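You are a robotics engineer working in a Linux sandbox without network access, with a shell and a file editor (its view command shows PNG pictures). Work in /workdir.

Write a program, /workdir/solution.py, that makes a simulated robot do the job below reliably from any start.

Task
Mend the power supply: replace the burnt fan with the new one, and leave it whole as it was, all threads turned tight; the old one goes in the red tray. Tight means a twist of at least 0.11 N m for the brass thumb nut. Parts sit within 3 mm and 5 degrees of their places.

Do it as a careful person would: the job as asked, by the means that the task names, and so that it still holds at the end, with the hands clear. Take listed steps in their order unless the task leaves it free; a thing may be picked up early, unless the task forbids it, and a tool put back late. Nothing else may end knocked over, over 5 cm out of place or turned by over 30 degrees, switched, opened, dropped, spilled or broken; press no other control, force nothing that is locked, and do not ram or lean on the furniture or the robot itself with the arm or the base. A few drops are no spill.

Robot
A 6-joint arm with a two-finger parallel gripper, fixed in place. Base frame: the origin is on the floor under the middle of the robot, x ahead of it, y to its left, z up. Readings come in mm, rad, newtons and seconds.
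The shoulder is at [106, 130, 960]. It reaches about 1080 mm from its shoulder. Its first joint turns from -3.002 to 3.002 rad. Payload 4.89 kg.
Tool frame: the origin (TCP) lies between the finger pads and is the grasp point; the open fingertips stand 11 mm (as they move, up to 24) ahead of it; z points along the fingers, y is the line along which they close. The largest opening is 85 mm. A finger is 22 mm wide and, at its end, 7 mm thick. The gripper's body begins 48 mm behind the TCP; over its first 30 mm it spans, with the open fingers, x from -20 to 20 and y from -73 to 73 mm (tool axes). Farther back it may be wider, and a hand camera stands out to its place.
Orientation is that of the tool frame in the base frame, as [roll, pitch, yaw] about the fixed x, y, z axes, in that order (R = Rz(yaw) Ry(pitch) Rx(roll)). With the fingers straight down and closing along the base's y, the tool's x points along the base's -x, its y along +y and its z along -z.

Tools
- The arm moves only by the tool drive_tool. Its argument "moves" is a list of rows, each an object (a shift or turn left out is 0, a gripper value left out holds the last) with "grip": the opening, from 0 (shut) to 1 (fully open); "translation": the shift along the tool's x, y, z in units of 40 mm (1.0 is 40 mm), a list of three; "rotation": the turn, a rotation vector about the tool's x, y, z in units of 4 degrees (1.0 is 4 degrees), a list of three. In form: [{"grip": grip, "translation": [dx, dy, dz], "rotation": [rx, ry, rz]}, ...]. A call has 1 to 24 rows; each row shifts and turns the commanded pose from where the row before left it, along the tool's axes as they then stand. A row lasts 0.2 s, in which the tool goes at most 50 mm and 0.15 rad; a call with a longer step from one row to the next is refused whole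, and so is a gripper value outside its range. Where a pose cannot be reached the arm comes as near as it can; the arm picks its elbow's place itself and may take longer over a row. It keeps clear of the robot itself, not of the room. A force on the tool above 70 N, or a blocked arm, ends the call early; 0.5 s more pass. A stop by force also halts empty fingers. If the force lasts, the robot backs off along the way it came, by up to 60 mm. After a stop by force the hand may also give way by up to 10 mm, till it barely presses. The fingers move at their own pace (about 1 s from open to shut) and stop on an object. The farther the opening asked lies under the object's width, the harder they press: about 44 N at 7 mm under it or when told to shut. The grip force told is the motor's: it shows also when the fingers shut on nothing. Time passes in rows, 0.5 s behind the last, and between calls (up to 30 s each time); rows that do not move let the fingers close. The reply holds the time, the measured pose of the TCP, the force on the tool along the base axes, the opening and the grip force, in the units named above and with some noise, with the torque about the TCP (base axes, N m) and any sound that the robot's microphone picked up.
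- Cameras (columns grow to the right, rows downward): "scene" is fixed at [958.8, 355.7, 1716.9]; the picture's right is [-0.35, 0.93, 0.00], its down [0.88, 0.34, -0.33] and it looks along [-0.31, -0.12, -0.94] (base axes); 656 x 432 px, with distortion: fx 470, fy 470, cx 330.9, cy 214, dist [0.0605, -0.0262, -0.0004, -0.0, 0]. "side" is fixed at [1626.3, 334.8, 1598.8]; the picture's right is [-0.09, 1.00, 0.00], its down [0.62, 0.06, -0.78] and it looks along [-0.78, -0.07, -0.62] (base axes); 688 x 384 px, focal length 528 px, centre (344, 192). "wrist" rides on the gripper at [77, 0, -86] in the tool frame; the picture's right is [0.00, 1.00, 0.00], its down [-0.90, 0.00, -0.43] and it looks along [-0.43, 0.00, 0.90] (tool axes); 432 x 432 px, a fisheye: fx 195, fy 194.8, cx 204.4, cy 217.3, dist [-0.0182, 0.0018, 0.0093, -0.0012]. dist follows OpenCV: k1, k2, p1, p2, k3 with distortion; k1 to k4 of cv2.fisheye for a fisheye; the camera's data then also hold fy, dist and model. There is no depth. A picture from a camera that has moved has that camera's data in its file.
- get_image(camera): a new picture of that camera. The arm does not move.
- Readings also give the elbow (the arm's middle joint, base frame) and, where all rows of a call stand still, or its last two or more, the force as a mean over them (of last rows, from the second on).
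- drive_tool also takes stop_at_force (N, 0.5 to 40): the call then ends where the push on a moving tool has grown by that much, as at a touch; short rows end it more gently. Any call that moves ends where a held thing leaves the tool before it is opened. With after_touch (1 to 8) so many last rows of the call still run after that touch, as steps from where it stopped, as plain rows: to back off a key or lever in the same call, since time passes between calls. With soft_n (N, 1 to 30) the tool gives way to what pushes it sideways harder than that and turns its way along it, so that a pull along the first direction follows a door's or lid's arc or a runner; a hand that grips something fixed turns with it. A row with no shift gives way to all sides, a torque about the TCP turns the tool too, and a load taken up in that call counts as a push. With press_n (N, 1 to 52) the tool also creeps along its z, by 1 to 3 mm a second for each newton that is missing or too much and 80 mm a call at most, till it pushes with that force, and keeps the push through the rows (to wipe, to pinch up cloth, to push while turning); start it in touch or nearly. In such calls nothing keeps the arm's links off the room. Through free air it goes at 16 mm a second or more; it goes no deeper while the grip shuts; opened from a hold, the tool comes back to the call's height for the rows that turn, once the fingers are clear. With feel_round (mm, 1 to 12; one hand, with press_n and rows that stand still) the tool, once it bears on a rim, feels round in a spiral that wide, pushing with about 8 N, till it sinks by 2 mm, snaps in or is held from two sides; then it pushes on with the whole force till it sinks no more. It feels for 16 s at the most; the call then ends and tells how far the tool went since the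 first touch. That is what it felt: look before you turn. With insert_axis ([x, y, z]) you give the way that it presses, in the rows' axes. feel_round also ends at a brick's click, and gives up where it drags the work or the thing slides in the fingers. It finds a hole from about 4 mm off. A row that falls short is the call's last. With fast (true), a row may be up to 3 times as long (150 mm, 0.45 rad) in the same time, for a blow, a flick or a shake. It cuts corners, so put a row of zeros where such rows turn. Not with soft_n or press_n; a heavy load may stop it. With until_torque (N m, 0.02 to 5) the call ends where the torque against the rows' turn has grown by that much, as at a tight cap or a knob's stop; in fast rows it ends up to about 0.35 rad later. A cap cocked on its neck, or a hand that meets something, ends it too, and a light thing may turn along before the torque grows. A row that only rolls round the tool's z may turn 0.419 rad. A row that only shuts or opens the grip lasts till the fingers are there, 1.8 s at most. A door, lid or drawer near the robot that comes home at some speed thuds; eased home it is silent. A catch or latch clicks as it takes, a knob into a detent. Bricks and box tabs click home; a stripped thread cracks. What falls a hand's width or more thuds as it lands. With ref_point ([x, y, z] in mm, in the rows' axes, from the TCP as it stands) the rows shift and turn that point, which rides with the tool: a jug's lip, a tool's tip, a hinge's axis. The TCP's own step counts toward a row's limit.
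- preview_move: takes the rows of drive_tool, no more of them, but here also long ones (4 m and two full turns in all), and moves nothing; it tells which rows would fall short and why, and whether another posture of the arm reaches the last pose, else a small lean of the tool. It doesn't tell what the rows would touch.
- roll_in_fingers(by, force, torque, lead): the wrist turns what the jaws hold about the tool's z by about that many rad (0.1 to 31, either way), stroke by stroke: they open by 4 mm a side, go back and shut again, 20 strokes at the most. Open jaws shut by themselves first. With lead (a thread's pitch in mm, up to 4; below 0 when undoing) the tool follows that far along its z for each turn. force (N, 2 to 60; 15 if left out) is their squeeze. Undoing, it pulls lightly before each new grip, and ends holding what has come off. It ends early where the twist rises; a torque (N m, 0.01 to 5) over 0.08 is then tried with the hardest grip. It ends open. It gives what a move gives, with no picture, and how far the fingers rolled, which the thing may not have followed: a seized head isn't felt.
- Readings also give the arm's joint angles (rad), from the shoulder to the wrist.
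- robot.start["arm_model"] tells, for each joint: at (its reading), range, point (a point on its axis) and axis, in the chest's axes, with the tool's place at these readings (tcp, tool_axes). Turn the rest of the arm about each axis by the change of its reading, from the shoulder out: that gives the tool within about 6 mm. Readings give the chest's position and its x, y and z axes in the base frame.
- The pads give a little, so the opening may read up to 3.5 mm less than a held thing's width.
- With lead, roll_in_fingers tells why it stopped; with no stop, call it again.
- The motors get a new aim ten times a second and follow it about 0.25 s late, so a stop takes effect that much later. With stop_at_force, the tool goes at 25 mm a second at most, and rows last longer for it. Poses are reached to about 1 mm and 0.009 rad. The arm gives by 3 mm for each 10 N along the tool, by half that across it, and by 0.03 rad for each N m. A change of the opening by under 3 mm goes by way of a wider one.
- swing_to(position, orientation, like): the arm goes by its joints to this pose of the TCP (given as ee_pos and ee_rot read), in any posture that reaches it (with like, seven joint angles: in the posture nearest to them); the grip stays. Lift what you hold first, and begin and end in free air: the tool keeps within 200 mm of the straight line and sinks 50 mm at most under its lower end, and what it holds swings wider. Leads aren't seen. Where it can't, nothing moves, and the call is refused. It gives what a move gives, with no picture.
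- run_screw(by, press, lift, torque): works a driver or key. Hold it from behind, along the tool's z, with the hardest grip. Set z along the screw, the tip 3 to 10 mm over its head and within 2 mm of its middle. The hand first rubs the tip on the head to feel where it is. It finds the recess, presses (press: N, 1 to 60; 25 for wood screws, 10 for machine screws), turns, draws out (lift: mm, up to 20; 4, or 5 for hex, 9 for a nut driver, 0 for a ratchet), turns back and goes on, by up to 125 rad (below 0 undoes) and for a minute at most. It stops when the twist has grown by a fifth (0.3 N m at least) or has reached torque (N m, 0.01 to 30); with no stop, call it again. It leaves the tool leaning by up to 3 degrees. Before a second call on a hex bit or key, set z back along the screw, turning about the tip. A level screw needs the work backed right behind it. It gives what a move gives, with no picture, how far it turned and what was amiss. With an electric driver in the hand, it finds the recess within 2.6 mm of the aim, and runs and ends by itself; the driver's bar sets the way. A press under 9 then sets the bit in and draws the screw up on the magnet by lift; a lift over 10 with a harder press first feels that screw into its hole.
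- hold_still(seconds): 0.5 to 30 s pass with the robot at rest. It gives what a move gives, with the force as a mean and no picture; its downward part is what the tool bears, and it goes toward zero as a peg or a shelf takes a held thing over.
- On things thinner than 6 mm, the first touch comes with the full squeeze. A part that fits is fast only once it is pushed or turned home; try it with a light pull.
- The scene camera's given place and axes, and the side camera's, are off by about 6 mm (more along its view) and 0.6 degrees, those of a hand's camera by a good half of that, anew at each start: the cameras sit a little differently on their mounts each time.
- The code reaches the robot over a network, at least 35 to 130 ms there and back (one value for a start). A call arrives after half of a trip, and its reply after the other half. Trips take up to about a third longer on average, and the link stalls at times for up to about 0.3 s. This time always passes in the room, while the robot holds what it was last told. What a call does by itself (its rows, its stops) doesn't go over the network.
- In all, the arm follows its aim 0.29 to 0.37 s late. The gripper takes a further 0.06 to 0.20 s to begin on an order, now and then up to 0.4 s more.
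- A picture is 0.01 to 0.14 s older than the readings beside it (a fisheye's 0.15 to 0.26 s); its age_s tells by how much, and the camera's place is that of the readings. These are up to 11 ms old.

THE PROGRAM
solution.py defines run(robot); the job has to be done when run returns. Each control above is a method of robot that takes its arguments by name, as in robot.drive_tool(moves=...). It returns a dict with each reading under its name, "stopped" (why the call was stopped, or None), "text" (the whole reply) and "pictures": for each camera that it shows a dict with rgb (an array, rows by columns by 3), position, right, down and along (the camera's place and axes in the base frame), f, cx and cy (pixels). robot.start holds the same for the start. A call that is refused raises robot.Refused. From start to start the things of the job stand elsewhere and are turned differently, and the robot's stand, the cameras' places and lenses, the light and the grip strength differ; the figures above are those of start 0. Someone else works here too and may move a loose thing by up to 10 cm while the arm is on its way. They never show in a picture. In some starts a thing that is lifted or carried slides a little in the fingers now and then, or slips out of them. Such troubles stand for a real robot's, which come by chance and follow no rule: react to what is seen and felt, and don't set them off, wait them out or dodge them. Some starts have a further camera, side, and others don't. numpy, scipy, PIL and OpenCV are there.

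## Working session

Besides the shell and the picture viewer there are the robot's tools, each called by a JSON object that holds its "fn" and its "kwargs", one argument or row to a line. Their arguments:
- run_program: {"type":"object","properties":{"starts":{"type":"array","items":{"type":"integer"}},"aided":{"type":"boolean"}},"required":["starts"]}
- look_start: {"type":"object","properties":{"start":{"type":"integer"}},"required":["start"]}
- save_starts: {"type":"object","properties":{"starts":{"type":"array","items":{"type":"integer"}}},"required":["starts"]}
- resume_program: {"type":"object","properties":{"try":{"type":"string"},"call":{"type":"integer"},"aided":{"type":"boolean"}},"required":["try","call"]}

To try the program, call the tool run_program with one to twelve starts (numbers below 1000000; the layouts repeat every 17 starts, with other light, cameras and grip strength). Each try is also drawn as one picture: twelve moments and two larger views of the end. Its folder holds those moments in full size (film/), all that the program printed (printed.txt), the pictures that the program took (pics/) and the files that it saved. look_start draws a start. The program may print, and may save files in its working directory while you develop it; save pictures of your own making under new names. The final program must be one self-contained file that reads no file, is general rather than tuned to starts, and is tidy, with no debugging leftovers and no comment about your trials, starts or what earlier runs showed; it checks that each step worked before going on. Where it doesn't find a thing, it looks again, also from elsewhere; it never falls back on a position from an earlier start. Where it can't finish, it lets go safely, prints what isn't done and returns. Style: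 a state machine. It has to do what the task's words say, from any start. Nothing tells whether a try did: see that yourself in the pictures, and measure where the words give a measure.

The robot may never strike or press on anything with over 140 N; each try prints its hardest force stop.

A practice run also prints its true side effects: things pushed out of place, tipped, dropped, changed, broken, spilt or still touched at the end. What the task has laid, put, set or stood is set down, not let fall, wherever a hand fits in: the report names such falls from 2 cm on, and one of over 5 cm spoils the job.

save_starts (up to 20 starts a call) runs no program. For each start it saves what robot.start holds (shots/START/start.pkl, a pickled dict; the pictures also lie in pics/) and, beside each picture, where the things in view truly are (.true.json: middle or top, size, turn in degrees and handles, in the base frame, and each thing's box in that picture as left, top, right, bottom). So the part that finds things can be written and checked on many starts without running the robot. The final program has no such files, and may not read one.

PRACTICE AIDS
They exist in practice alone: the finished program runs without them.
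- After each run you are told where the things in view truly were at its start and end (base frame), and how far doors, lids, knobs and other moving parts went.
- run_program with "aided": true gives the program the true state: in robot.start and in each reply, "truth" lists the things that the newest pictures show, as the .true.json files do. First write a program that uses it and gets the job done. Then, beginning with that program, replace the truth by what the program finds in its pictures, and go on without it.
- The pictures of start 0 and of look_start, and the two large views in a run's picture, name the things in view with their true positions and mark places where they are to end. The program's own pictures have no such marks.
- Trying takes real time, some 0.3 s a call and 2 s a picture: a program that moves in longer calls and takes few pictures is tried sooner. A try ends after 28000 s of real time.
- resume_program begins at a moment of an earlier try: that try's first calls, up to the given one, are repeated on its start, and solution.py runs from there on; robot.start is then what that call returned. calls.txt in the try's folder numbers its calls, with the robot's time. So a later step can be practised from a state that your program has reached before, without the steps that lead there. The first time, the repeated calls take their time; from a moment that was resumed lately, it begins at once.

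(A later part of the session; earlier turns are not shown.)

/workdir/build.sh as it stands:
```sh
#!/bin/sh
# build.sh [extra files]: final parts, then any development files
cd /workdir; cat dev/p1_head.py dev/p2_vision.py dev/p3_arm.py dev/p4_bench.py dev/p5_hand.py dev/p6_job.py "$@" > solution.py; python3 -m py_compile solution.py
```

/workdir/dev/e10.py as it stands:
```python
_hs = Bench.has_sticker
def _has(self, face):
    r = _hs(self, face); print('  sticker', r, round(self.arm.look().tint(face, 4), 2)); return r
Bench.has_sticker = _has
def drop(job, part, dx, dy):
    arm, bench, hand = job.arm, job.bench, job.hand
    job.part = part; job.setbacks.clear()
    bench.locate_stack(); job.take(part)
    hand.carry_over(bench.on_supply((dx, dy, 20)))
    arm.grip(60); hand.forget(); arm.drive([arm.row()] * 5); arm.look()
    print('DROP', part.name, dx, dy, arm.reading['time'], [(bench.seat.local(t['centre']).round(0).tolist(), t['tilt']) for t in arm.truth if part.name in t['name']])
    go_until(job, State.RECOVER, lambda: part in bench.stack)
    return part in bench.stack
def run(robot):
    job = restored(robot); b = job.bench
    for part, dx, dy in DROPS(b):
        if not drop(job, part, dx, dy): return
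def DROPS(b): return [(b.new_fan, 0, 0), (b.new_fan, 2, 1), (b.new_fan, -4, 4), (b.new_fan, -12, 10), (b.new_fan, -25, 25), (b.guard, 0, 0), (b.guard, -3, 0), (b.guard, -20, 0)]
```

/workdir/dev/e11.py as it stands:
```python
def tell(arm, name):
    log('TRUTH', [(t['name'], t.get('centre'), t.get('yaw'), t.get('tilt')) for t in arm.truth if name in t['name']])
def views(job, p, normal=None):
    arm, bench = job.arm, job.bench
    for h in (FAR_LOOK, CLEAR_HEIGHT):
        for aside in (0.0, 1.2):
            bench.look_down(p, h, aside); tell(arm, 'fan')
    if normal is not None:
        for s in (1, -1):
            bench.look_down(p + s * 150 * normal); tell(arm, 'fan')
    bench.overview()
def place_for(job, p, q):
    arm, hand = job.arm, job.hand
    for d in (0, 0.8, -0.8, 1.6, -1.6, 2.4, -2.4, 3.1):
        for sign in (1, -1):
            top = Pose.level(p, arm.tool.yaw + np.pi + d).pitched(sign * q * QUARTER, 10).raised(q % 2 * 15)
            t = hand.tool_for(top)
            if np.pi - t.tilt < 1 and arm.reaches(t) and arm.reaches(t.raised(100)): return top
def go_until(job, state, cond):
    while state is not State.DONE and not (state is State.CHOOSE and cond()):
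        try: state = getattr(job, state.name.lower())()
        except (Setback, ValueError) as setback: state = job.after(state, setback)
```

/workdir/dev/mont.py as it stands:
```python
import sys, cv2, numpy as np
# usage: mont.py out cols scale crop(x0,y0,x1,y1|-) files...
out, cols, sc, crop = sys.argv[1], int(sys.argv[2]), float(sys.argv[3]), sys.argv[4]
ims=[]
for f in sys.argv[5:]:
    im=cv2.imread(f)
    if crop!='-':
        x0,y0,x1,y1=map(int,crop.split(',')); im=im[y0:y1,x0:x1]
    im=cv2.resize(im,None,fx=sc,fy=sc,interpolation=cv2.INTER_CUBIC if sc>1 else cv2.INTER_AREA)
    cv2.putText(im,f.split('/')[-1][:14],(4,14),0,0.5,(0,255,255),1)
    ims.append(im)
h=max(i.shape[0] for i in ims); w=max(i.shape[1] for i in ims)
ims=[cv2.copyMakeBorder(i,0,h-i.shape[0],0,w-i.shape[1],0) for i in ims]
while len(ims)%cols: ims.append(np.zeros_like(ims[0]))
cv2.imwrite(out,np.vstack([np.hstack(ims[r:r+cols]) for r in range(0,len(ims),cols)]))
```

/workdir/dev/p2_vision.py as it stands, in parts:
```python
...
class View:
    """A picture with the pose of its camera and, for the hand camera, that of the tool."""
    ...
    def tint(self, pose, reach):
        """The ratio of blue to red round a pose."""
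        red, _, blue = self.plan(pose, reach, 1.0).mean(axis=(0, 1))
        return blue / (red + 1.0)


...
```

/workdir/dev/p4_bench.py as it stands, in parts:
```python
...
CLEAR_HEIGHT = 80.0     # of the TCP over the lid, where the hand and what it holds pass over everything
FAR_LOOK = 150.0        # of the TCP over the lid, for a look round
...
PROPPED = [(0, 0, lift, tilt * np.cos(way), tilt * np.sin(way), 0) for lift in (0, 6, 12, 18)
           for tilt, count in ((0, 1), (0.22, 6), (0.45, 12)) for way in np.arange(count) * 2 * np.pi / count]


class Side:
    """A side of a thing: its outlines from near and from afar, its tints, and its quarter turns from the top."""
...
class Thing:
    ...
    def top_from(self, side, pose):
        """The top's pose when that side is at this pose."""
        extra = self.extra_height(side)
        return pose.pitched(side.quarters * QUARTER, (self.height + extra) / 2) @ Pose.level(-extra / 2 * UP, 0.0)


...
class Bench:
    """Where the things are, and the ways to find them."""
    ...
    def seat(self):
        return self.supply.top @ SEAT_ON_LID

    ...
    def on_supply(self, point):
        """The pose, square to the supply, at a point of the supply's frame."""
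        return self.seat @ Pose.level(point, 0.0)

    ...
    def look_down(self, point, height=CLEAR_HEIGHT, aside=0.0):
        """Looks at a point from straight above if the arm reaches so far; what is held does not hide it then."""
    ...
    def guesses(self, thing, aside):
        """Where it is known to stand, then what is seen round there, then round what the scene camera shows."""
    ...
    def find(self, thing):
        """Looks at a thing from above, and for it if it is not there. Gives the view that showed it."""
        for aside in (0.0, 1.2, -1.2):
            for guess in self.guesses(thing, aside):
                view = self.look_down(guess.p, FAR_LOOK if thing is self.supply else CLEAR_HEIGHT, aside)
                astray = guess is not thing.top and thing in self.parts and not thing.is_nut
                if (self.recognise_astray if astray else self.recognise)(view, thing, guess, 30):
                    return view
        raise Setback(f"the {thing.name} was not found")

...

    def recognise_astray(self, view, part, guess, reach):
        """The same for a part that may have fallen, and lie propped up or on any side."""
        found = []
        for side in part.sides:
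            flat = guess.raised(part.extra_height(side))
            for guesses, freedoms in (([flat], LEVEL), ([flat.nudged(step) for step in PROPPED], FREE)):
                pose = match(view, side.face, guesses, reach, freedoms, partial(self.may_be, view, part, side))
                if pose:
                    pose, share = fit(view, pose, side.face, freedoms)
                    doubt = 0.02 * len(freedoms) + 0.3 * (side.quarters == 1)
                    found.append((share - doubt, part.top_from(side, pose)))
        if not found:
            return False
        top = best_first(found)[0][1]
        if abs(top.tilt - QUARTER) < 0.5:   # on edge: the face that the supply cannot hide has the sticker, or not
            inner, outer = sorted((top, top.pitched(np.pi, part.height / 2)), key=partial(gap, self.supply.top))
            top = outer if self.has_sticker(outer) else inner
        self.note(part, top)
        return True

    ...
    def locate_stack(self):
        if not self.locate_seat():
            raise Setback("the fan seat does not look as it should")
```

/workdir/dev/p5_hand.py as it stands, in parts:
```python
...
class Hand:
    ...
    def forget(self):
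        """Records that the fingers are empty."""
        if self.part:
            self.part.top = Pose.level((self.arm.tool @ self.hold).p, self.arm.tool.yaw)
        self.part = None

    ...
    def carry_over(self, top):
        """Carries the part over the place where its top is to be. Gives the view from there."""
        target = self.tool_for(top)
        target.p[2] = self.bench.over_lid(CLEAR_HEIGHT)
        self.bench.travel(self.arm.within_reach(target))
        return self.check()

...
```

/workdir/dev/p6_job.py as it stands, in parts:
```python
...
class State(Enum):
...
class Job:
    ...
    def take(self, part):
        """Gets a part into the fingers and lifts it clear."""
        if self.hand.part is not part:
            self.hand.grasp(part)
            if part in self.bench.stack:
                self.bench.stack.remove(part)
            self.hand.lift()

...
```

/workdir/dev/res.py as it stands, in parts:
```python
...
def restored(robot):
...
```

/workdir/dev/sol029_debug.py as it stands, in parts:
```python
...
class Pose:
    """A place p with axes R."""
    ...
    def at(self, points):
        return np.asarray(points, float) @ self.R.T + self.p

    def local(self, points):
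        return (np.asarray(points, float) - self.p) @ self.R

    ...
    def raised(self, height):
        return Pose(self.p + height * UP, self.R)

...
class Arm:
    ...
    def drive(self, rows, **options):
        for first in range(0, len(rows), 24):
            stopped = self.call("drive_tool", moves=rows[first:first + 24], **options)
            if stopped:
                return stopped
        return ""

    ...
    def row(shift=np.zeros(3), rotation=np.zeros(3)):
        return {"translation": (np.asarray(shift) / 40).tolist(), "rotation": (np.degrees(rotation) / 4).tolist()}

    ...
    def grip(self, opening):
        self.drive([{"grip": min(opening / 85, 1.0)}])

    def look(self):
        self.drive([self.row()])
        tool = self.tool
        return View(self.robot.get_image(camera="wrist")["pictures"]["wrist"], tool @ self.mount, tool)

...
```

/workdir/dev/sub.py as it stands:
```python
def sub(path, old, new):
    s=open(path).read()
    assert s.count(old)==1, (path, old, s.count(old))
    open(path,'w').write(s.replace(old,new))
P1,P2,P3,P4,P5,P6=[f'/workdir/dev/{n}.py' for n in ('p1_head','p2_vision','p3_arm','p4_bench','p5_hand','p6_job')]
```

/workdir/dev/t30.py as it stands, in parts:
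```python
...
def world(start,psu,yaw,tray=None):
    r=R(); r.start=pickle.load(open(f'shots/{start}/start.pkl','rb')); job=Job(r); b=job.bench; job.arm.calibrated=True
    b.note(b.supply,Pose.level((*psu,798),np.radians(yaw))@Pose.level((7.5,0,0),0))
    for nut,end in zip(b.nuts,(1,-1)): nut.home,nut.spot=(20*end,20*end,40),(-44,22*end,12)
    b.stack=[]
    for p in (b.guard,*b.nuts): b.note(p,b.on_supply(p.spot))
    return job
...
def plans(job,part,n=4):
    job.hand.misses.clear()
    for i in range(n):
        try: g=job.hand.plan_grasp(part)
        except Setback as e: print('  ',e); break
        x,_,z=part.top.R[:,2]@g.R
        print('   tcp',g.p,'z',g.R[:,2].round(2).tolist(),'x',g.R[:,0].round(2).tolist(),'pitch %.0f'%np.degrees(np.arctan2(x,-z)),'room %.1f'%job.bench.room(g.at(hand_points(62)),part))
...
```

```bash
cd /workdir && cat dev/t2.py; python3 dev/mont.py v/a.png 3 1.0 - runs/036_start15/pics/{193,196,200,204,207,210}_wrist.png
```

```text
import pickle, time
exec(open('dev/p1_head.py').read()+open('dev/p2_vision.py').read())
np.set_printoptions(precision=2,suppress=True,linewidth=200)
def draw(v,p,o,h=30,ch=None):
    u=np.arange(-h,h,h/200); X,Y=np.meshgrid(u,-u)
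    im=v.colours(p.at(np.dstack([X,Y,0*X])))
    im=im[:,:,::-1] if ch is None else np.dstack([im@o.channel]*3)
    im=np.clip(im*250/np.percentile(im,99),0,255).astype(np.uint8).copy()
    rays,cl=trace(v,p,o,0.6*o.reach)
    eye,d=p.local(v.camera.p),rays@v.camera.R.T@p.R
    hits=eye-d*((eye[2]-o.points[:,2:])/d[:,2:])
    for q,hh,c in zip(o.points,hits,cl):
        cv2.circle(im,(int((q[0]+h)*200/h),int((h-q[1])*200/h)),1,(0,255,0),-1)
        if c>0.3: cv2.circle(im,(int((hh[0]+h)*200/h),int((h-hh[1])*200/h)),1,(0,0,255),-1)
    e=np.sum((hits-o.points)*o.normals,1)
    print('swell',np.array([np.median(e[(o.groups==g)&(cl>0.3)]) for g in np.unique(o.groups)]),'clear',np.array([np.mean(cl[o.groups==g]>0.3) for g in np.unique(o.groups)]))
    return im

NOM=Pose([77,0,-86],Rotation.from_matrix(np.array([[0,1,0],[-0.9032,0,-0.4293],[-0.4293,0,0.9032]]).T).as_matrix())
def toolof(l): return Pose(l['ee_pos'],Rotation.from_euler('xyz',l['ee_rot']).as_matrix())
def mk(e,mount): return View(e[1]['pictures']['wrist'],toolof(e[2])@mount,toolof(e[2]))
def shots(run):
    f=open(f'runs/{run}/shots.pkl','rb'); out=[]
    while True:
        try: t,pic,tool,mount,truth,w=pickle.load(f)
        except EOFError: return out
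        v=View(pic,Pose(*tool)@Pose(*mount),Pose(*tool)); v.t,v.truth,v.w=t,truth,w; out.append(v)
def grid(ims,cols,name='v/a.png',scale=1):
    ims=list(ims)
    while len(ims)%cols: ims.append(ims[0]*0)
    cv2.imwrite(name,cv2.resize(np.vstack([np.hstack(ims[r:r+cols]) for r in range(0,len(ims),cols)]),None,fx=scale,fy=scale,interpolation=cv2.INTER_AREA if scale<1 else cv2.INTER_CUBIC))
def raw(v,label=''):
    im=v.data['rgb'][:,:,::-1].copy(); cv2.putText(im,f'{label} t{v.t:.0f}',(4,14),0,0.5,(0,255,255),1); return im
import warnings; warnings.simplefilter('ignore')
```

View /workdir/v/a.png

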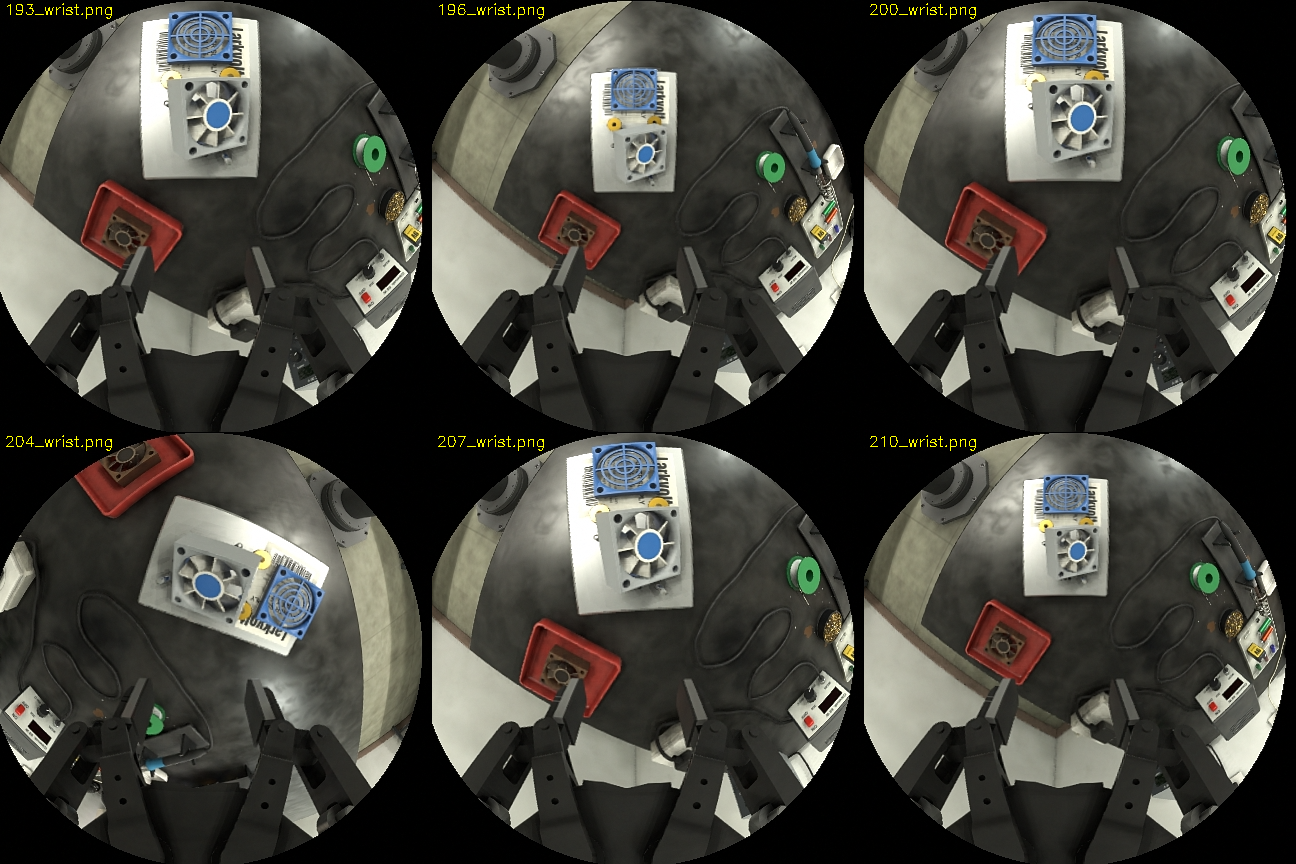

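```bash
cd /workdir && cat > dev/t32.py <<'EOF'
exec(open('dev/t30.py').read().split("if __name__")[0])
import time
def shots(run):
    f=open(f'runs/{run}/shots.pkl','rb'); out=[]
    while True:
        try: t,pic,tool,mount,truth,w=pickle.load(f)
        except EOFError: return out
        v=View(pic,Pose(*tool)@Pose(*mount),Pose(*tool)); v.t,v.truth,v.w=t,truth,w; out.append(v)
if __name__=='__main__':
    S=shots('036_start15')
    job=world(15,(572.4,597),-6.4); b=job.bench; f=b.new_fan
    b.supply.top.p[2]=797.3
    for name,P in (('old',PROPPED),('new',[(0, 0, lift, tilt * np.cos(way), tilt * np.sin(way), 0) for lift in range(0,31,6)
           for tilt, count in ((0, 1), (0.22, 6), (0.45, 12),(0.7,16)) for way in np.arange(count) * 2 * np.pi / count])):
        PROPPED=P
        for i in (5,8,9):
            t=time.time(); f.known=False
            ok=b.recognise_astray(S[i],f,b.on_supply((0,0,20)),40)
            print(name,i,ok,f.top and (f.top.at((0,0,-10)),round(np.degrees(f.top.tilt)),round(np.degrees(f.top.yaw))),round(time.time()-t,1))
    plans(job,f,4)
EOF
python3 dev/t32.py
```

```text
old 5 True (array([602.2, 601.9, 826.1]), 35, -5) 9.5
old 8 True (array([602. , 601.4, 826. ]), 36, -5) 9.4
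old 9 True (array([602.4, 602. , 825.8]), 35, -5) 9.3
new 5 True (array([602.2, 601.9, 826.1]), 35, -5) 24.9
new 8 True (array([602. , 601.4, 826. ]), 36, -5) 25.9
new 9 True (array([602.4, 602.1, 825.7]), 35, -5) 24.9
   tcp [598.7 612.1 843.5] z [0.18, -0.48, -0.86] x [-0.98, -0.16, -0.12] pitch -27 room 3.0
   tcp [608.9 598.  848.5] z [-0.29, -0.05, -0.96] x [0.06, 1.0, -0.07] pitch 27 room 1.8
   tcp [598.7 612.1 843.5] z [0.18, -0.48, -0.86] x [-0.98, -0.16, -0.12] pitch -27 room 3.0
   tcp [608.9 598.  848.5] z [-0.29, -0.05, -0.96] x [0.06, 1.0, -0.07] pitch 27 room 1.8
```

```bash
cd /workdir && cat > dev/t33.py <<'EOF'
exec(open('dev/t32.py').read().split("if __name__")[0])
from multiprocessing import Pool
import glob
cv2.setNumThreads(1)
def states(run):
    f=open(f'runs/{run}/states.pkl','rb'); out=[]
    while True:
        try: out.append(pickle.load(f))
        except EOFError: return out
def load(s):
    job=world(15,(572.4,597),-6.4); b=job.bench
    by={t.name:t for t in (b.supply,b.tray,*b.parts)}
    for n,(top,known,home,spot) in s['things'].items():
        t=by[n]; t.top,t.known=top and Pose(*top),known
        if isinstance(t,Part): t.home=home
    b.stack=[by[n] for n in s['stack']]
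    return job
def test(run):
    S=shots(run); ST=states(run); out=[]
    # after guard parked / old fan discarded / new fan fitted
    for label,cond,names in (('bare',lambda s:s['discarded'] and not s['stack'],('new fan','burnt fan')),('fan',lambda s:s['stack']==['new fan'],('fan guard',)),('old',lambda s:s['stack']==['burnt fan'] and 'fan guard' in s['parked'],('new fan',))):
        s=[s for s in ST if cond(s)][0]
        job=load(s); b=job.bench
        for x in (0,-40,-80):
            p=b.on_supply((x,0,0)).p
            c=[v for v in S if abs(v.t-s['time'])<25 and np.linalg.norm((v.camera.p-b.seat.p)[:2])<100 and v.w>55]
            if not c: continue
            v=min(c,key=lambda v:np.linalg.norm((v.camera.p-p)[:2])+abs(v.t-s['time']))
            for n in names:
                job=load(s); b=job.bench
                part=[q for q in b.parts if q.name==n][0]; part.known=False
                if n=='fan guard' and x<-30: continue
                ok=b.recognise_astray(v,part,b.on_supply((x,0,part.height)),40)
                if ok: out.append((run,label,n,x,b.seat.local(part.top.at((0,0,-part.height/2))).round(0).tolist(),round(np.degrees(part.top.tilt))))
    return out
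if __name__=='__main__':
    runs=[r.split('/')[1] for r in sorted(glob.glob('runs/029_*'))][:8]
    with Pool(8) as p:
        for o in p.map(test,runs):
            for l in o: print(l)
EOF
nproc; time OMP_NUM_THREADS=1 OPENBLAS_NUM_THREADS=1 python3 dev/t33.py
```

```text
2Traceback (most recent call last):
  File "/workdir/dev/t33.py", line 1, in <module>
    exec(open('dev/t32.py').read().split("if __name__")[0])
    ~~~~^^^^^^^^^^^^^^^^^^^^^^^^^^^^^^^^^^^^^^^^^^^^^^^^^^^
  File "<string>", line 1
    exec(open('dev/t30.py').read().split("
                                         ^
SyntaxError: unterminated string literal (detected at line 1)

real	0m0.033s
user	0m0.032s
sys	0m0.000s
```

```bash
cd /workdir && sed -i "1s/.*/exec(open('dev\/t32.py').read().rsplit('if __name'+'__==',1)[0])/" dev/t33.py && sed -i 's/Pool(8)/Pool(2)/; s/\[:8\]/[:6]/' dev/t33.py && time OMP_NUM_THREADS=1 OPENBLAS_NUM_THREADS=1 python3 dev/t33.py
```

```text
multiprocessing.pool.RemoteTraceback: 
"""
Traceback (most recent call last):
  File "<string>", line 378, in call
AttributeError: 'R' object has no attribute 'drive_tool'

During handling of the above exception, another exception occurred:

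Traceback (most recent call last):
  File "/workdir/dev/t33.py", line 33, in test
    ok=b.recognise_astray(v,part,b.on_supply((x,0,part.height)),40)
  File "<string>", line 776, in recognise_astray
  File "<string>", line 785, in has_sticker
  File "<string>", line 690, in look_down
  File "<string>", line 674, in travel
  File "<string>", line 459, in move
  File "<string>", line 390, in drive
  File "<string>", line 379, in call
AttributeError: 'R' object has no attribute 'Refused'
"""

The above exception was the direct cause of the following exception:

Traceback (most recent call last):
  File "/workdir/dev/t33.py", line 39, in <module>
    for o in p.map(test,runs):
             ~~~~~^^^^^^^^^^^
AttributeError: 'R' object has no attribute 'Refused'

real	3m42.015s
user	7m18.607s
sys	0m1.339s
```

```bash
cd /workdir && sed -i "s/^def states(run):/Bench.has_sticker=lambda s,f: True\ndef states(run):/; s/\[:6\]/[:4]/" dev/t33.py && time OMP_NUM_THREADS=1 OPENBLAS_NUM_THREADS=1 python3 dev/t33.py
```

```text
('029_start40', 'bare', 'new fan', -40, [-56.0, -1.0, 29.0], 15)
('029_start40', 'bare', 'new fan', -80, [-69.0, 5.0, 23.0], 13)
('029_start40', 'old', 'new fan', -40, [-73.0, -19.0, 8.0], 25)
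('029_start40', 'old', 'new fan', -80, [-90.0, 1.0, 12.0], 24)
('029_start41', 'bare', 'new fan', -40, [-67.0, 5.0, 27.0], 14)
('029_start41', 'bare', 'new fan', -80, [-53.0, -1.0, 18.0], 24)
('029_start41', 'old', 'new fan', -40, [-72.0, -0.0, 25.0], 29)
('029_start41', 'old', 'new fan', -80, [-72.0, 0.0, 25.0], 23)
('029_start42', 'bare', 'new fan', -40, [-73.0, 8.0, 14.0], 26)
('029_start42', 'bare', 'new fan', -80, [-70.0, -2.0, 19.0], 26)
('029_start42', 'old', 'new fan', -40, [-63.0, -0.0, 8.0], 19)
('029_start42', 'old', 'new fan', -80, [-85.0, 2.0, 10.0], 22)
('029_start43', 'bare', 'new fan', -40, [-51.0, 15.0, 17.0], 26)
('029_start43', 'bare', 'new fan', -80, [-78.0, -7.0, 12.0], 24)
('029_start43', 'bare', 'burnt fan', -80, [-49.0, 5.0, 35.0], 27)
('029_start43', 'old', 'new fan', -40, [-76.0, -17.0, 18.0], 15)
('029_start43', 'old', 'new fan', -80, [-88.0, -7.0, 32.0], 21)
real	2m36.489s
user	5m8.389s
sys	0m1.137s
```

```bash
cd /workdir && for r in 025* 026* 027* 028* 029_start44 030* 034*; do :; done; for d in runs/02[5-8]_* runs/030_* runs/034_* runs/035_*; do [ -f $d/log.txt ] && { echo == $d; grep -E 'fit (NEW_FAN|GUARD)[A-Z_]* \[0, 1, 2, 3, 4, 5\]|fit NEW_FAN_(EDGE|BACK)' $d/log.txt | sed 's/tool.*//' | awk 'NR%2==0' | cut -c1-130 | head -14; }; done
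```

```text
== runs/025_start32
    fit GUARD_FACE [0, 1, 2, 3, 4, 5] [809.93 604.93 765.02] 135.9 tilt 34.9 share 0.62 
    fit GUARD_BACK [0, 1, 2, 3, 4, 5] [811.12 606.56 764.15] 133.0 tilt 15.1 share 0.84 
== runs/026_start32
    fit NEW_FAN_BACK [0, 1, 5] [432.63 793.81 769.66] -26.4 tilt 0.0 share 0.66 
    fit NEW_FAN_BACK [0, 1, 2, 3, 4, 5] [432.65 793.73 770.01] -26.3 tilt 0.7 share 0.69 
    fit NEW_FAN_BACK [0, 1, 5] [433.78 797.99 769.66] -113.2 tilt 0.0 share 0.7 
    fit NEW_FAN_BACK [0, 1, 2, 3, 4, 5] [433.7  797.86 770.22] -113.0 tilt 0.7 share 0.76 
== runs/027_start32
    fit NEW_FAN_EDGE [0, 1, 5] [432.3  795.1  799.66] -26.7 tilt 0.0 share 0.9 
    fit NEW_FAN_EDGE [0, 1, 2, 3, 4, 5] [431.39 792.74 809.67] -25.0 tilt 15.8 share 0.72 
== runs/028_start32
== runs/034_start15
    fit NEW_FAN_EDGE [0, 1, 5] [588.17 678.94 799.3 ] -99.1 tilt 0.0 share 0.85 
    fit NEW_FAN_EDGE [0, 1, 2, 3, 4, 5] [584.77 676.9  805.75] -101.0 tilt 4.7 share 0.82 
    fit NEW_FAN_BACK [0, 1, 5] [530.   602.52 825.3 ] -6.6 tilt 0.0 share 0.96 
    fit NEW_FAN_BACK [0, 1, 2, 3, 4, 5] [530.04 602.5  826.  ] -6.6 tilt 0.9 share 0.97 
== runs/035_start15
```

```bash
cd /workdir && python3 - <<'EOF'
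s=open('dev/t33.py').read()
s=s.replace("def states(run):","""_bf=best_first; LAST=[None]
def best_first(found):
    r=_bf(found); LAST[0]=[round(float(a),2) for a,_ in r[:3]]; return r
def states(run):""").replace("round(np.degrees(part.top.tilt))))","round(np.degrees(part.top.tilt)),LAST[0]))").replace("for x in (0,-40,-80)","for x in (-40,-80)").replace("[:4]","[2:8]")
open('dev/t34.py','w').write(s)
EOF
time OMP_NUM_THREADS=1 OPENBLAS_NUM_THREADS=1 python3 dev/t34.py
```

```text
('029_start42', 'bare', 'new fan', -40, [-73.0, 8.0, 14.0], 26, [0.35])
('029_start42', 'bare', 'new fan', -80, [-70.0, -2.0, 19.0], 26, [0.34])
('029_start42', 'old', 'new fan', -40, [-63.0, -0.0, 8.0], 19, [0.37, 0.34])
('029_start42', 'old', 'new fan', -80, [-85.0, 2.0, 10.0], 22, [0.37, 0.34])
('029_start43', 'bare', 'new fan', -40, [-51.0, 15.0, 17.0], 26, [0.21])
('029_start43', 'bare', 'new fan', -80, [-78.0, -7.0, 12.0], 24, [0.23])
('029_start43', 'bare', 'burnt fan', -80, [-49.0, 5.0, 35.0], 27, [0.21])
('029_start43', 'old', 'new fan', -40, [-76.0, -17.0, 18.0], 15, [0.41])
('029_start43', 'old', 'new fan', -80, [-88.0, -7.0, 32.0], 21, [0.34])
('029_start44', 'bare', 'new fan', -40, [-62.0, 1.0, 17.0], 26, [0.4])
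('029_start44', 'bare', 'new fan', -80, [-74.0, 0.0, 11.0], 18, [0.41])
('029_start44', 'old', 'new fan', -40, [-79.0, 1.0, 21.0], 31, [0.35])
('029_start44', 'old', 'new fan', -80, [-71.0, -1.0, 23.0], 19, [0.38])
('029_start45', 'bare', 'new fan', -40, [-69.0, -19.0, 10.0], 0, [0.41, 0.21])
('029_start45', 'bare', 'new fan', -80, [-69.0, -19.0, 10.0], 0, [0.41, 0.22])
('029_start45', 'old', 'new fan', -40, [-75.0, -14.0, 23.0], 26, [0.33, 0.31])
('029_start45', 'old', 'new fan', -80, [-77.0, -24.0, 14.0], 102, [0.4, 0.37, 0.31])
('029_start46', 'bare', 'new fan', -40, [-73.0, -4.0, 20.0], 14, [0.34])
('029_start46', 'bare', 'new fan', -80, [-63.0, -1.0, 8.0], 28, [0.34])
('029_start46', 'old', 'new fan', -40, [-74.0, 4.0, 21.0], 16, [0.27])
('029_start46', 'old', 'new fan', -80, [-90.0, 0.0, 14.0], 25, [0.24])
('029_start47', 'bare', 'new fan', -40, [-75.0, 6.0, 6.0], 27, [0.31])
('029_start47', 'bare', 'burnt fan', -40, [-67.0, 4.0, -1.0], 22, [0.22])
('029_start47', 'bare', 'new fan', -80, [-62.0, 1.0, 19.0], 28, [0.39])
('029_start47', 'old', 'new fan', -40, [-63.0, 1.0, 7.0], 20, [0.26])
('029_start47', 'old', 'new fan', -80, [-86.0, -5.0, 24.0], 7, [0.39, 0.36])
real	2m26.045s
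user	4m47.464s
sys	0m0.825s
```

```bash
cd /workdir && cat dev/sub.py && python3 - <<'EOF'
exec(open('dev/sub.py').read())
sub(P4,'''           for tilt, count in ((0, 1), (0.22, 6), (0.45, 12)) for way in np.arange(count) * 2 * np.pi / count]
''','''           for tilt, count in ((0, 1), (0.22, 6), (0.45, 12)) for way in np.arange(count) * 2 * np.pi / count]
# Places on the studs and along the pale lid, where a fallen part does not stand out from afar.
LID_PLACES = [(0, 0, 0), (0, 0, 20), (-40, 0, 0), (-80, 0, 0)]
''')
sub(P4,'''        for aside in (0.0, 1.2, -1.2):
            for guess in self.guesses(thing, aside):
                view = self.look_down(guess.p, FAR_LOOK if thing is self.supply else CLEAR_HEIGHT, aside)
                astray = guess is not thing.top and thing in self.parts and not thing.is_nut
                if (self.recognise_astray if astray else self.recognise)(view, thing, guess, 30):
                    return view
''','''        square_part = thing in self.parts and not thing.is_nut
        for aside in (0.0, 1.2, -1.2):
            for guess in self.guesses(thing, aside):
                view = self.look_down(guess.p, FAR_LOOK if thing is self.supply else CLEAR_HEIGHT, aside)
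                astray = square_part and guess is not thing.top
                if (self.recognise_astray if astray else self.recognise)(view, thing, guess, 30):
                    return view
            for place in LID_PLACES if square_part else ():
                guess = self.on_supply(place).raised(thing.height)
                view = self.look_down(guess.p, aside=aside)
                if self.recognise_astray(view, thing, guess, 40, least=0.5):
                    return view
''')
sub(P4,'''    def recognise_astray(self, view, part, guess, reach):''','''    def recognise_astray(self, view, part, guess, reach, least=0.0):''')
sub(P4,'''                    found.append((share - doubt, part.top_from(side, pose)))
''','''                    if share - doubt > least:
                        found.append((share - doubt, part.top_from(side, pose)))
''')
EOF
echo "TRIES = 4" >> dev/e10.py; ./build.sh dev/dbg2.py dev/res.py dev/e11.py dev/e10.py
```

```text
def sub(path, old, new):
    s=open(path).read()
    assert s.count(old)==1, (path, old, s.count(old))
    open(path,'w').write(s.replace(old,new))
P1,P2,P3,P4,P5,P6=[f'/workdir/dev/{n}.py' for n in ('p1_head','p2_vision','p3_arm','p4_bench','p5_hand','p6_job')]
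```

{"fn": "resume_program", "kwargs": {
  "try": "033_start15",
  "call": 144,
  "aided": true
}}

```text
start 15: the program crashed; ended at 760 s after 118 calls; force stops 0; side effects: none; picture: runs/037_start15/film.png
truly, at the start (base frame, mm): power supply module middle [572.0, 597.0, 791.0], turned -6.0 degrees; new fan middle [431.0, 795.0, 760.0], turned 61.0 degrees; blue fan guard middle [614.0, 593.0, 822.0], turned -6.0 degrees; brass thumb nut middle [592.0, 575.0, 832.0], turned -6.0 degrees; brass thumb nut middle [636.0, 611.0, 832.0], turned -6.0 degrees; burnt fan middle [614.0, 593.0, 808.0], turned -6.0 degrees; red tray top [722.0, 488.0, 754.0], turned -41.0 degrees
truly, at the end (base frame, mm): power supply module middle [572.0, 597.0, 791.0], turned -6.0 degrees; new fan middle [614.0, 592.0, 808.0], turned -6.0 degrees; blue fan guard middle [531.0, 602.0, 802.0], turned -7.0 degrees; brass thumb nut middle [570.0, 576.0, 804.0], turned 174.0 degrees; brass thumb nut middle [573.0, 620.0, 804.0], turned 173.0 degrees; burnt fan middle [721.0, 486.0, 764.0], turned 49.0 degrees; red tray top [722.0, 488.0, 754.0], turned -41.0 degrees; red tray middle [722.0, 488.0, 761.0], turned -41.0 degrees; iron cord middle [716.0, 756.0, 755.0]; solder reel middle [646.0, 819.0, 761.0], turned 45.0 degrees; soldering station plug middle [891.0, 629.0, 792.0], turned -45.0 degrees; soldering iron middle [617.0, 893.0, 789.0], turned 45.0 degrees; soldering station cord middle [863.0, 705.0, 765.0]; iron stand middle [625.0, 901.0, 779.0], turned -45.0 degrees; brass wool tip cleaner middle [720.0, 892.0, 763.0], turned -45.0 degrees; station power switch middle [873.0, 853.0, 809.0], turned to -12.0 degrees (shut -12.0, open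 12.0)
truly, parts that move: station power switch turns from -12 (shut) to 12 (open) degrees: -12 at the start, -12 to -12 on the way, -12 at the end; temperature dial turns from -125 (shut) to 125 (open) degrees: -125 at the start, -125 to -125 on the way, -125 at the end; top grey drawer unit drawer slides from 0 (shut) to 455 (open) mm: 0 at the start, 0 to 0 on the way, 0 at the end
DROP new fan 0 0 597.8 [([1.0, 0.0, 11.0], 0)]
Traceback (most recent call last):
  File "solution.py", line 1471, in run
    if not drop(job, part, dx, dy): return
           ~~~~^^^^^^^^^^^^^^^^^^^
  File "solution.py", line 1462, in drop
    bench.locate_stack(); job.take(part)
                          ~~~~~~~~^^^^^^
  File "solution.py", line 1217, in take
    self.hand.lift()
    ~~~~~~~~~~~~~~^^
  File "solution.py", line 931, in lift
    self.bench.rise()
    ~~~~~~~~~~~~~~~^^
  File "solution.py", line 668, in rise
    if height > 2 and self.arm.shift(height * UP, 5, stop_at_force=BUMP):
                      ~~~~~~~~~~~~~~^^^^^^^^^^^^^^^^^^^^^^^^^^^^^^^^^^^^
  File "solution.py", line 469, in shift
    return self.drive([self.row(step @ self.tool.R / count)] * count, **options)
           ~~~~~~~~~~^^^^^^^^^^^^^^^^^^^^^^^^^^^^^^^^^^^^^^^^^^^^^^^^^^^^^^^^^^^
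  File "solution.py", line 390, in drive
    stopped = self.call("drive_tool", moves=rows[first:first + 24], **options)
  File "solution.py", line 1364, in _logged
    try: return _call(self, control, **arguments)
                ~~~~~^^^^^^^^^^^^^^^^^^^^^^^^^^^^
  File "solution.py", line 383, in call
    raise Slipped("the part slipped out of the fingers")
<run_path>.Slipped: the part slipped out of the fingers
```

```bash
cd /workdir && grep -E '^(STATE|SETBACK)|match|^  \. .*(left|force|touch)' runs/037_start15/log.txt | cut -c1-200 | tail -42; tail -8 runs/037_start15/log.txt | cut -c1-260
```

```text
    match VENT_FACE 40 [(0.93, [614.0, 593.0, 797.0]), (0.31, [635.0, 605.0, 797.0])] OK tint 0.92
    match NEW_FAN_FACE 30 [(0.88, [431.0, 794.0, 769.0]), (0.31, [411.0, 766.0, 769.0])] OK tint 2.74
  . 580.3 drive 20 {'stop_at_force': 8.0} [432.8, 793.9, 779.8] [3.14, 0.007, -2.081] F [-0.6, 0.1, -0.4] Tz 0.02 w 61.3 0.1 j7 -0.084  
  . 588.2 drive 21 {'stop_at_force': 8.0} [430.9, 795.7, 878.3] [-3.136, -0.003, -2.072] F [0.7, -0.2, -0.2] Tz 0.0 w 50.0 40.1 j7 -0.087  
    match NEW_FAN_FACE 12 [(0.88, [431.0, 796.0, 873.0]), (0.88, [430.0, 795.0, 874.0])] OK tint 2.67
    match NEW_FAN_FACE 12 [(0.86, [614.0, 592.0, 871.0]), (0.86, [615.0, 592.0, 870.0])] OK tint 2.74
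STATE recover new fan 597.8
STATE choose new fan 598.8
STATE fit new fan 598.8
    match VENT_FACE 40 [(0.13, [620.0, 613.0, 797.0]), (0.11, [597.0, 620.0, 797.0])] NONE tint 0.88
    match LID_EDGE 30 [(0.82, [577.0, 597.0, 797.0]), (-1.0, [547.0, 570.0, 797.0])] OK tint 0.93
  . 608.8 drive 14 {'stop_at_force': 8.0} [687.7, 584.6, 878.6] [3.14, 0.0, 3.021] F [-0.8, 0.1, -1.0] Tz 0.02 w 59.6 0.0 j7 0.714  
    match VENT_FACE 40 [(0.14, [612.0, 623.0, 797.0]), (0.11, [630.0, 607.0, 797.0])] NONE tint 0.94
    match VENT_FACE 40 [(0.16, [647.0, 600.0, 797.0]), (0.11, [622.0, 627.0, 797.0])] NONE tint 0.93
    match VENT_FACE 40 [(0.12, [629.0, 604.0, 797.0]), (0.11, [619.0, 633.0, 797.0])] NONE tint 0.87
  . 661.9 drive 14 {'stop_at_force': 8.0} [688.4, 585.3, 876.5] [-3.14, -0.007, 3.03] F [0.5, -0.8, -0.6] Tz -0.03 w 59.6 0.0 j7 0.705  
    match NEW_FAN_FACE 40 [(0.72, [614.0, 593.0, 817.0]), (0.41, [576.0, 597.0, 817.0])] OK tint 2.41
    match NEW_FAN_FACE 40 [(0.75, [616.0, 594.0, 817.0]), (0.74, [614.0, 593.0, 817.0])] OK tint 2.44
    match NEW_FAN_EDGE 40 [(0.71, [584.0, 580.0, 847.0]), (0.63, [618.0, 617.0, 847.0])] NONE tint 0.84
    match NEW_FAN_EDGE 40 [(0.79, [585.0, 587.0, 845.0]), (0.77, [592.0, 599.0, 868.0])] NONE tint 0.78
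    match NEW_FAN_BACK 40 [(0.72, [614.0, 593.0, 817.0]), (0.5, [576.0, 597.0, 817.0])] NONE tint 2.41
    match NEW_FAN_BACK 40 [(0.72, [614.0, 593.0, 817.0]), (0.72, [615.0, 593.0, 823.0])] NONE tint 2.41
  . 679.0 drive 11 {'stop_at_force': 8.0} [616.0, 593.8, 825.5] [-3.14, -0.004, 3.035] F [0.9, 0.0, 0.3] Tz 0.01 w 62.8 0.1 j7 0.759  
  . 685.1 drive 11 {'stop_at_force': 8.0} [614.4, 593.2, 875.7] [-3.14, -0.004, 3.035] F [-0.3, -0.4, 0.0] Tz -0.01 w 50.1 39.7 j7 0.759  
    match NEW_FAN_FACE 12 [(0.89, [614.0, 593.0, 869.0]), (0.88, [615.0, 593.0, 868.0])] OK tint 2.75
    match VENT_FACE 40 [(0.93, [614.0, 593.0, 797.0]), (0.29, [635.0, 606.0, 797.0])] OK tint 0.93
    match NEW_FAN_FACE 12 [(0.89, [615.0, 594.0, 871.0]), (0.88, [616.0, 594.0, 870.0])] OK tint 2.74
  . 692.6 drive 4 {'stop_at_force': 8.0} [613.8, 592.6, 862.3] [-3.14, -0.003, 3.025] F [0.7, -0.4, -1.0] Tz 0.03 w 50.1 39.7 j7 0.77  
  . 728.8 drive 19 {'stop_at_force': 6} [615.0, 591.9, 824.7] [3.138, 0.0, 3.032] F [-0.7, -0.9, -0.4] Tz 0.01 w 50.1 39.2 j7 0.761  
  . 741.0 drive 11 {'stop_at_force': 8.0} [615.7, 592.8, 873.8] [-3.142, -0.004, 3.031] F [0.3, -0.6, -0.2] Tz 0.0 w 59.0 0.1 j7 0.763  
  . 742.0 drive 1 {'stop_at_force': 8.0} [615.7, 592.8, 877.4] [-3.142, -0.004, 3.031] F [0.3, 0.6, 0.2] Tz 0.0 w 59.0 0.0 j7 0.763  
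    match NEW_FAN_FACE 40 [(0.77, [615.0, 593.0, 817.0]), (0.41, [575.0, 597.0, 817.0])] OK tint 2.47
    match NEW_FAN_FACE 40 [(0.78, [615.0, 592.0, 817.0]), (0.42, [586.0, 612.0, 817.0])] OK tint 2.42
    match NEW_FAN_FACE 40 [(0.82, [615.0, 592.0, 817.0]), (0.43, [575.0, 597.0, 817.0])] OK tint 2.39
  . 754.7 drive 11 {'stop_at_force': 8.0} [614.6, 594.3, 825.7] [3.14, 0.005, 3.023] F [0.3, 0.4, -0.1] Tz -0.01 w 61.7 0.0 j7 0.773  
  . 760.4 drive 11 {'stop_at_force': 8.0} [615.0, 592.4, 864.3] [3.14, -0.005, 3.023] F [-0.7, 0.3, -0.3] Tz 0.03 w 0.2 32.7 j7 0.77 stopped in row 11: the held thing left the tool 
    fit NEW_FAN_FACE [0, 1, 5] [614.85 592.64 817.3 ] -6.9 tilt 0.0 share 0.89 tool [75.15 -0.81 61.43]
    match NEW_FAN_FACE 40 [(0.82, [615.0, 592.0, 817.0]), (0.43, [575.0, 597.0, 817.0])] OK tint 2.39
  . 750.2 drive 1 {} [690.0, 584.6, 878.1] [-3.14, -0.007, 3.023] F [-0.4, -0.3, -0.1] Tz 0.0 w 61.7 0.1 j7 0.709  
  . 751.8 drive 4 {} [614.2, 591.5, 879.1] [-3.136, 0.001, 3.023] F [-0.1, 0.0, 0.1] Tz 0.01 w 61.7 0.0 j7 0.771  
  . 754.7 drive 11 {'stop_at_force': 8.0} [614.6, 594.3, 825.7] [3.14, 0.005, 3.023] F [0.3, 0.4, -0.1] Tz -0.01 w 61.7 0.0 j7 0.773  
  . 755.6 drive 1 {} [614.4, 592.9, 823.7] [3.134, -0.004, 3.023] F [-0.5, 0.0, 0.0] Tz 0.03 w 61.7 0.1 j7 0.77  
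  . 757.8 drive 1 {} [614.4, 592.9, 823.4] [3.134, -0.004, 3.023] F [0.1, -0.7, 0.3] Tz -0.05 w 49.5 40.7 j7 0.77  
  . 760.4 drive 11 {'stop_at_force': 8.0} [615.0, 592.4, 864.3] [3.14, -0.005, 3.023] F [-0.7, 0.3, -0.3] Tz 0.03 w 0.2 32.7 j7 0.77 stopped in row 11: the held thing left the tool 
```

```bash
cd /workdir && cat > dev/e10.py <<'EOF'
_hs = Bench.has_sticker
def _has(self, face):
    r = _hs(self, face); print('  sticker', r, round(self.arm.look().tint(face, 4), 2)); return r
Bench.has_sticker = _has
def drop(job, part, dx, dy):
    arm, bench, hand = job.arm, job.bench, job.hand
    job.part = part; job.setbacks.clear()
    try:
        bench.locate_stack(); job.take(part)
        hand.carry_over(bench.on_supply((dx, dy, 20)))
        arm.grip(60)
    except Setback as e: print('  harness:', e)
    hand.forget(); arm.drive([arm.row()] * 5); arm.look()
    print('DROP', part.name, dx, dy, arm.reading['time'], [(bench.seat.local(t['centre']).round(0).tolist(), t['tilt']) for t in arm.truth if part.name in t['name']])
    go_until(job, State.RECOVER, lambda: part in bench.stack)
    return part in bench.stack
def run(robot):
    job = restored(robot); b = job.bench
    for part, dx, dy in DROPS(b):
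        if not drop(job, part, dx, dy): return
def DROPS(b): return [(b.new_fan, 3, 2), (b.new_fan, -4, 4), (b.new_fan, -14, 10), (b.guard, -3, 0), (b.guard, -20, 0), (b.guard, -45, 3)]
TRIES = 4
EOF
./build.sh dev/dbg2.py dev/res.py dev/e11.py dev/e10.py
```

```text
(no output)
```

{"fn": "resume_program", "kwargs": {
  "try": "033_start15",
  "call": 144,
  "aided": true
}}

```text
start 15: the program ran to its end; ended at 1682 s after 285 calls; force stops 0; side effects: none; picture: runs/038_start15/film.png
truly, at the start (base frame, mm): power supply module middle [572.0, 597.0, 791.0], turned -6.0 degrees; new fan middle [431.0, 795.0, 760.0], turned 61.0 degrees; blue fan guard middle [614.0, 593.0, 822.0], turned -6.0 degrees; brass thumb nut middle [592.0, 575.0, 832.0], turned -6.0 degrees; brass thumb nut middle [636.0, 611.0, 832.0], turned -6.0 degrees; burnt fan middle [614.0, 593.0, 808.0], turned -6.0 degrees; red tray top [722.0, 488.0, 754.0], turned -41.0 degrees
truly, at the end (base frame, mm): power supply module middle [572.0, 597.0, 791.0], turned -6.0 degrees; new fan middle [642.0, 590.0, 824.0], turned -63.0 degrees; blue fan guard middle [531.0, 602.0, 802.0], turned -7.0 degrees; brass thumb nut middle [570.0, 576.0, 804.0], turned 173.0 degrees; brass thumb nut middle [573.0, 620.0, 804.0], turned 173.0 degrees; burnt fan middle [721.0, 486.0, 764.0], turned 49.0 degrees; red tray top [722.0, 488.0, 754.0], turned -41.0 degrees; red tray middle [722.0, 488.0, 761.0], turned -41.0 degrees; iron cord middle [716.0, 756.0, 755.0]; solder reel middle [646.0, 819.0, 761.0], turned 45.0 degrees; soldering station plug middle [891.0, 629.0, 792.0], turned -45.0 degrees; soldering iron middle [617.0, 893.0, 789.0], turned 45.0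 degrees; soldering station cord middle [863.0, 705.0, 765.0]; iron stand middle [625.0, 901.0, 779.0], turned -45.0 degrees; brass wool tip cleaner middle [720.0, 892.0, 763.0], turned -45.0 degrees; station power switch middle [873.0, 853.0, 809.0], turned to -12.0 degrees (shut -12.0, open 12.0)
truly, parts that move: station power switch turns from -12 (shut) to 12 (open) degrees: -12 at the start, -12 to -12 on the way, -12 at the end; temperature dial turns from -125 (shut) to 125 (open) degrees: -125 at the start, -125 to -125 on the way, -125 at the end; top grey drawer unit drawer slides from 0 (shut) to 455 (open) mm: 0 at the start, 0 to 0 on the way, 0 at the end
DROP new fan 3 2 597.7 [([28.0, 0.0, 27.0], 52)]
FIT: the new fan was not found
FIT: the new fan was not found
FIT: the new fan was not found
FIT: the new fan was not found
Not done: the new fan is not fitted; the fan guard is not fitted; the outer thumb nut is not fitted; the inner thumb nut is not fitted.
```

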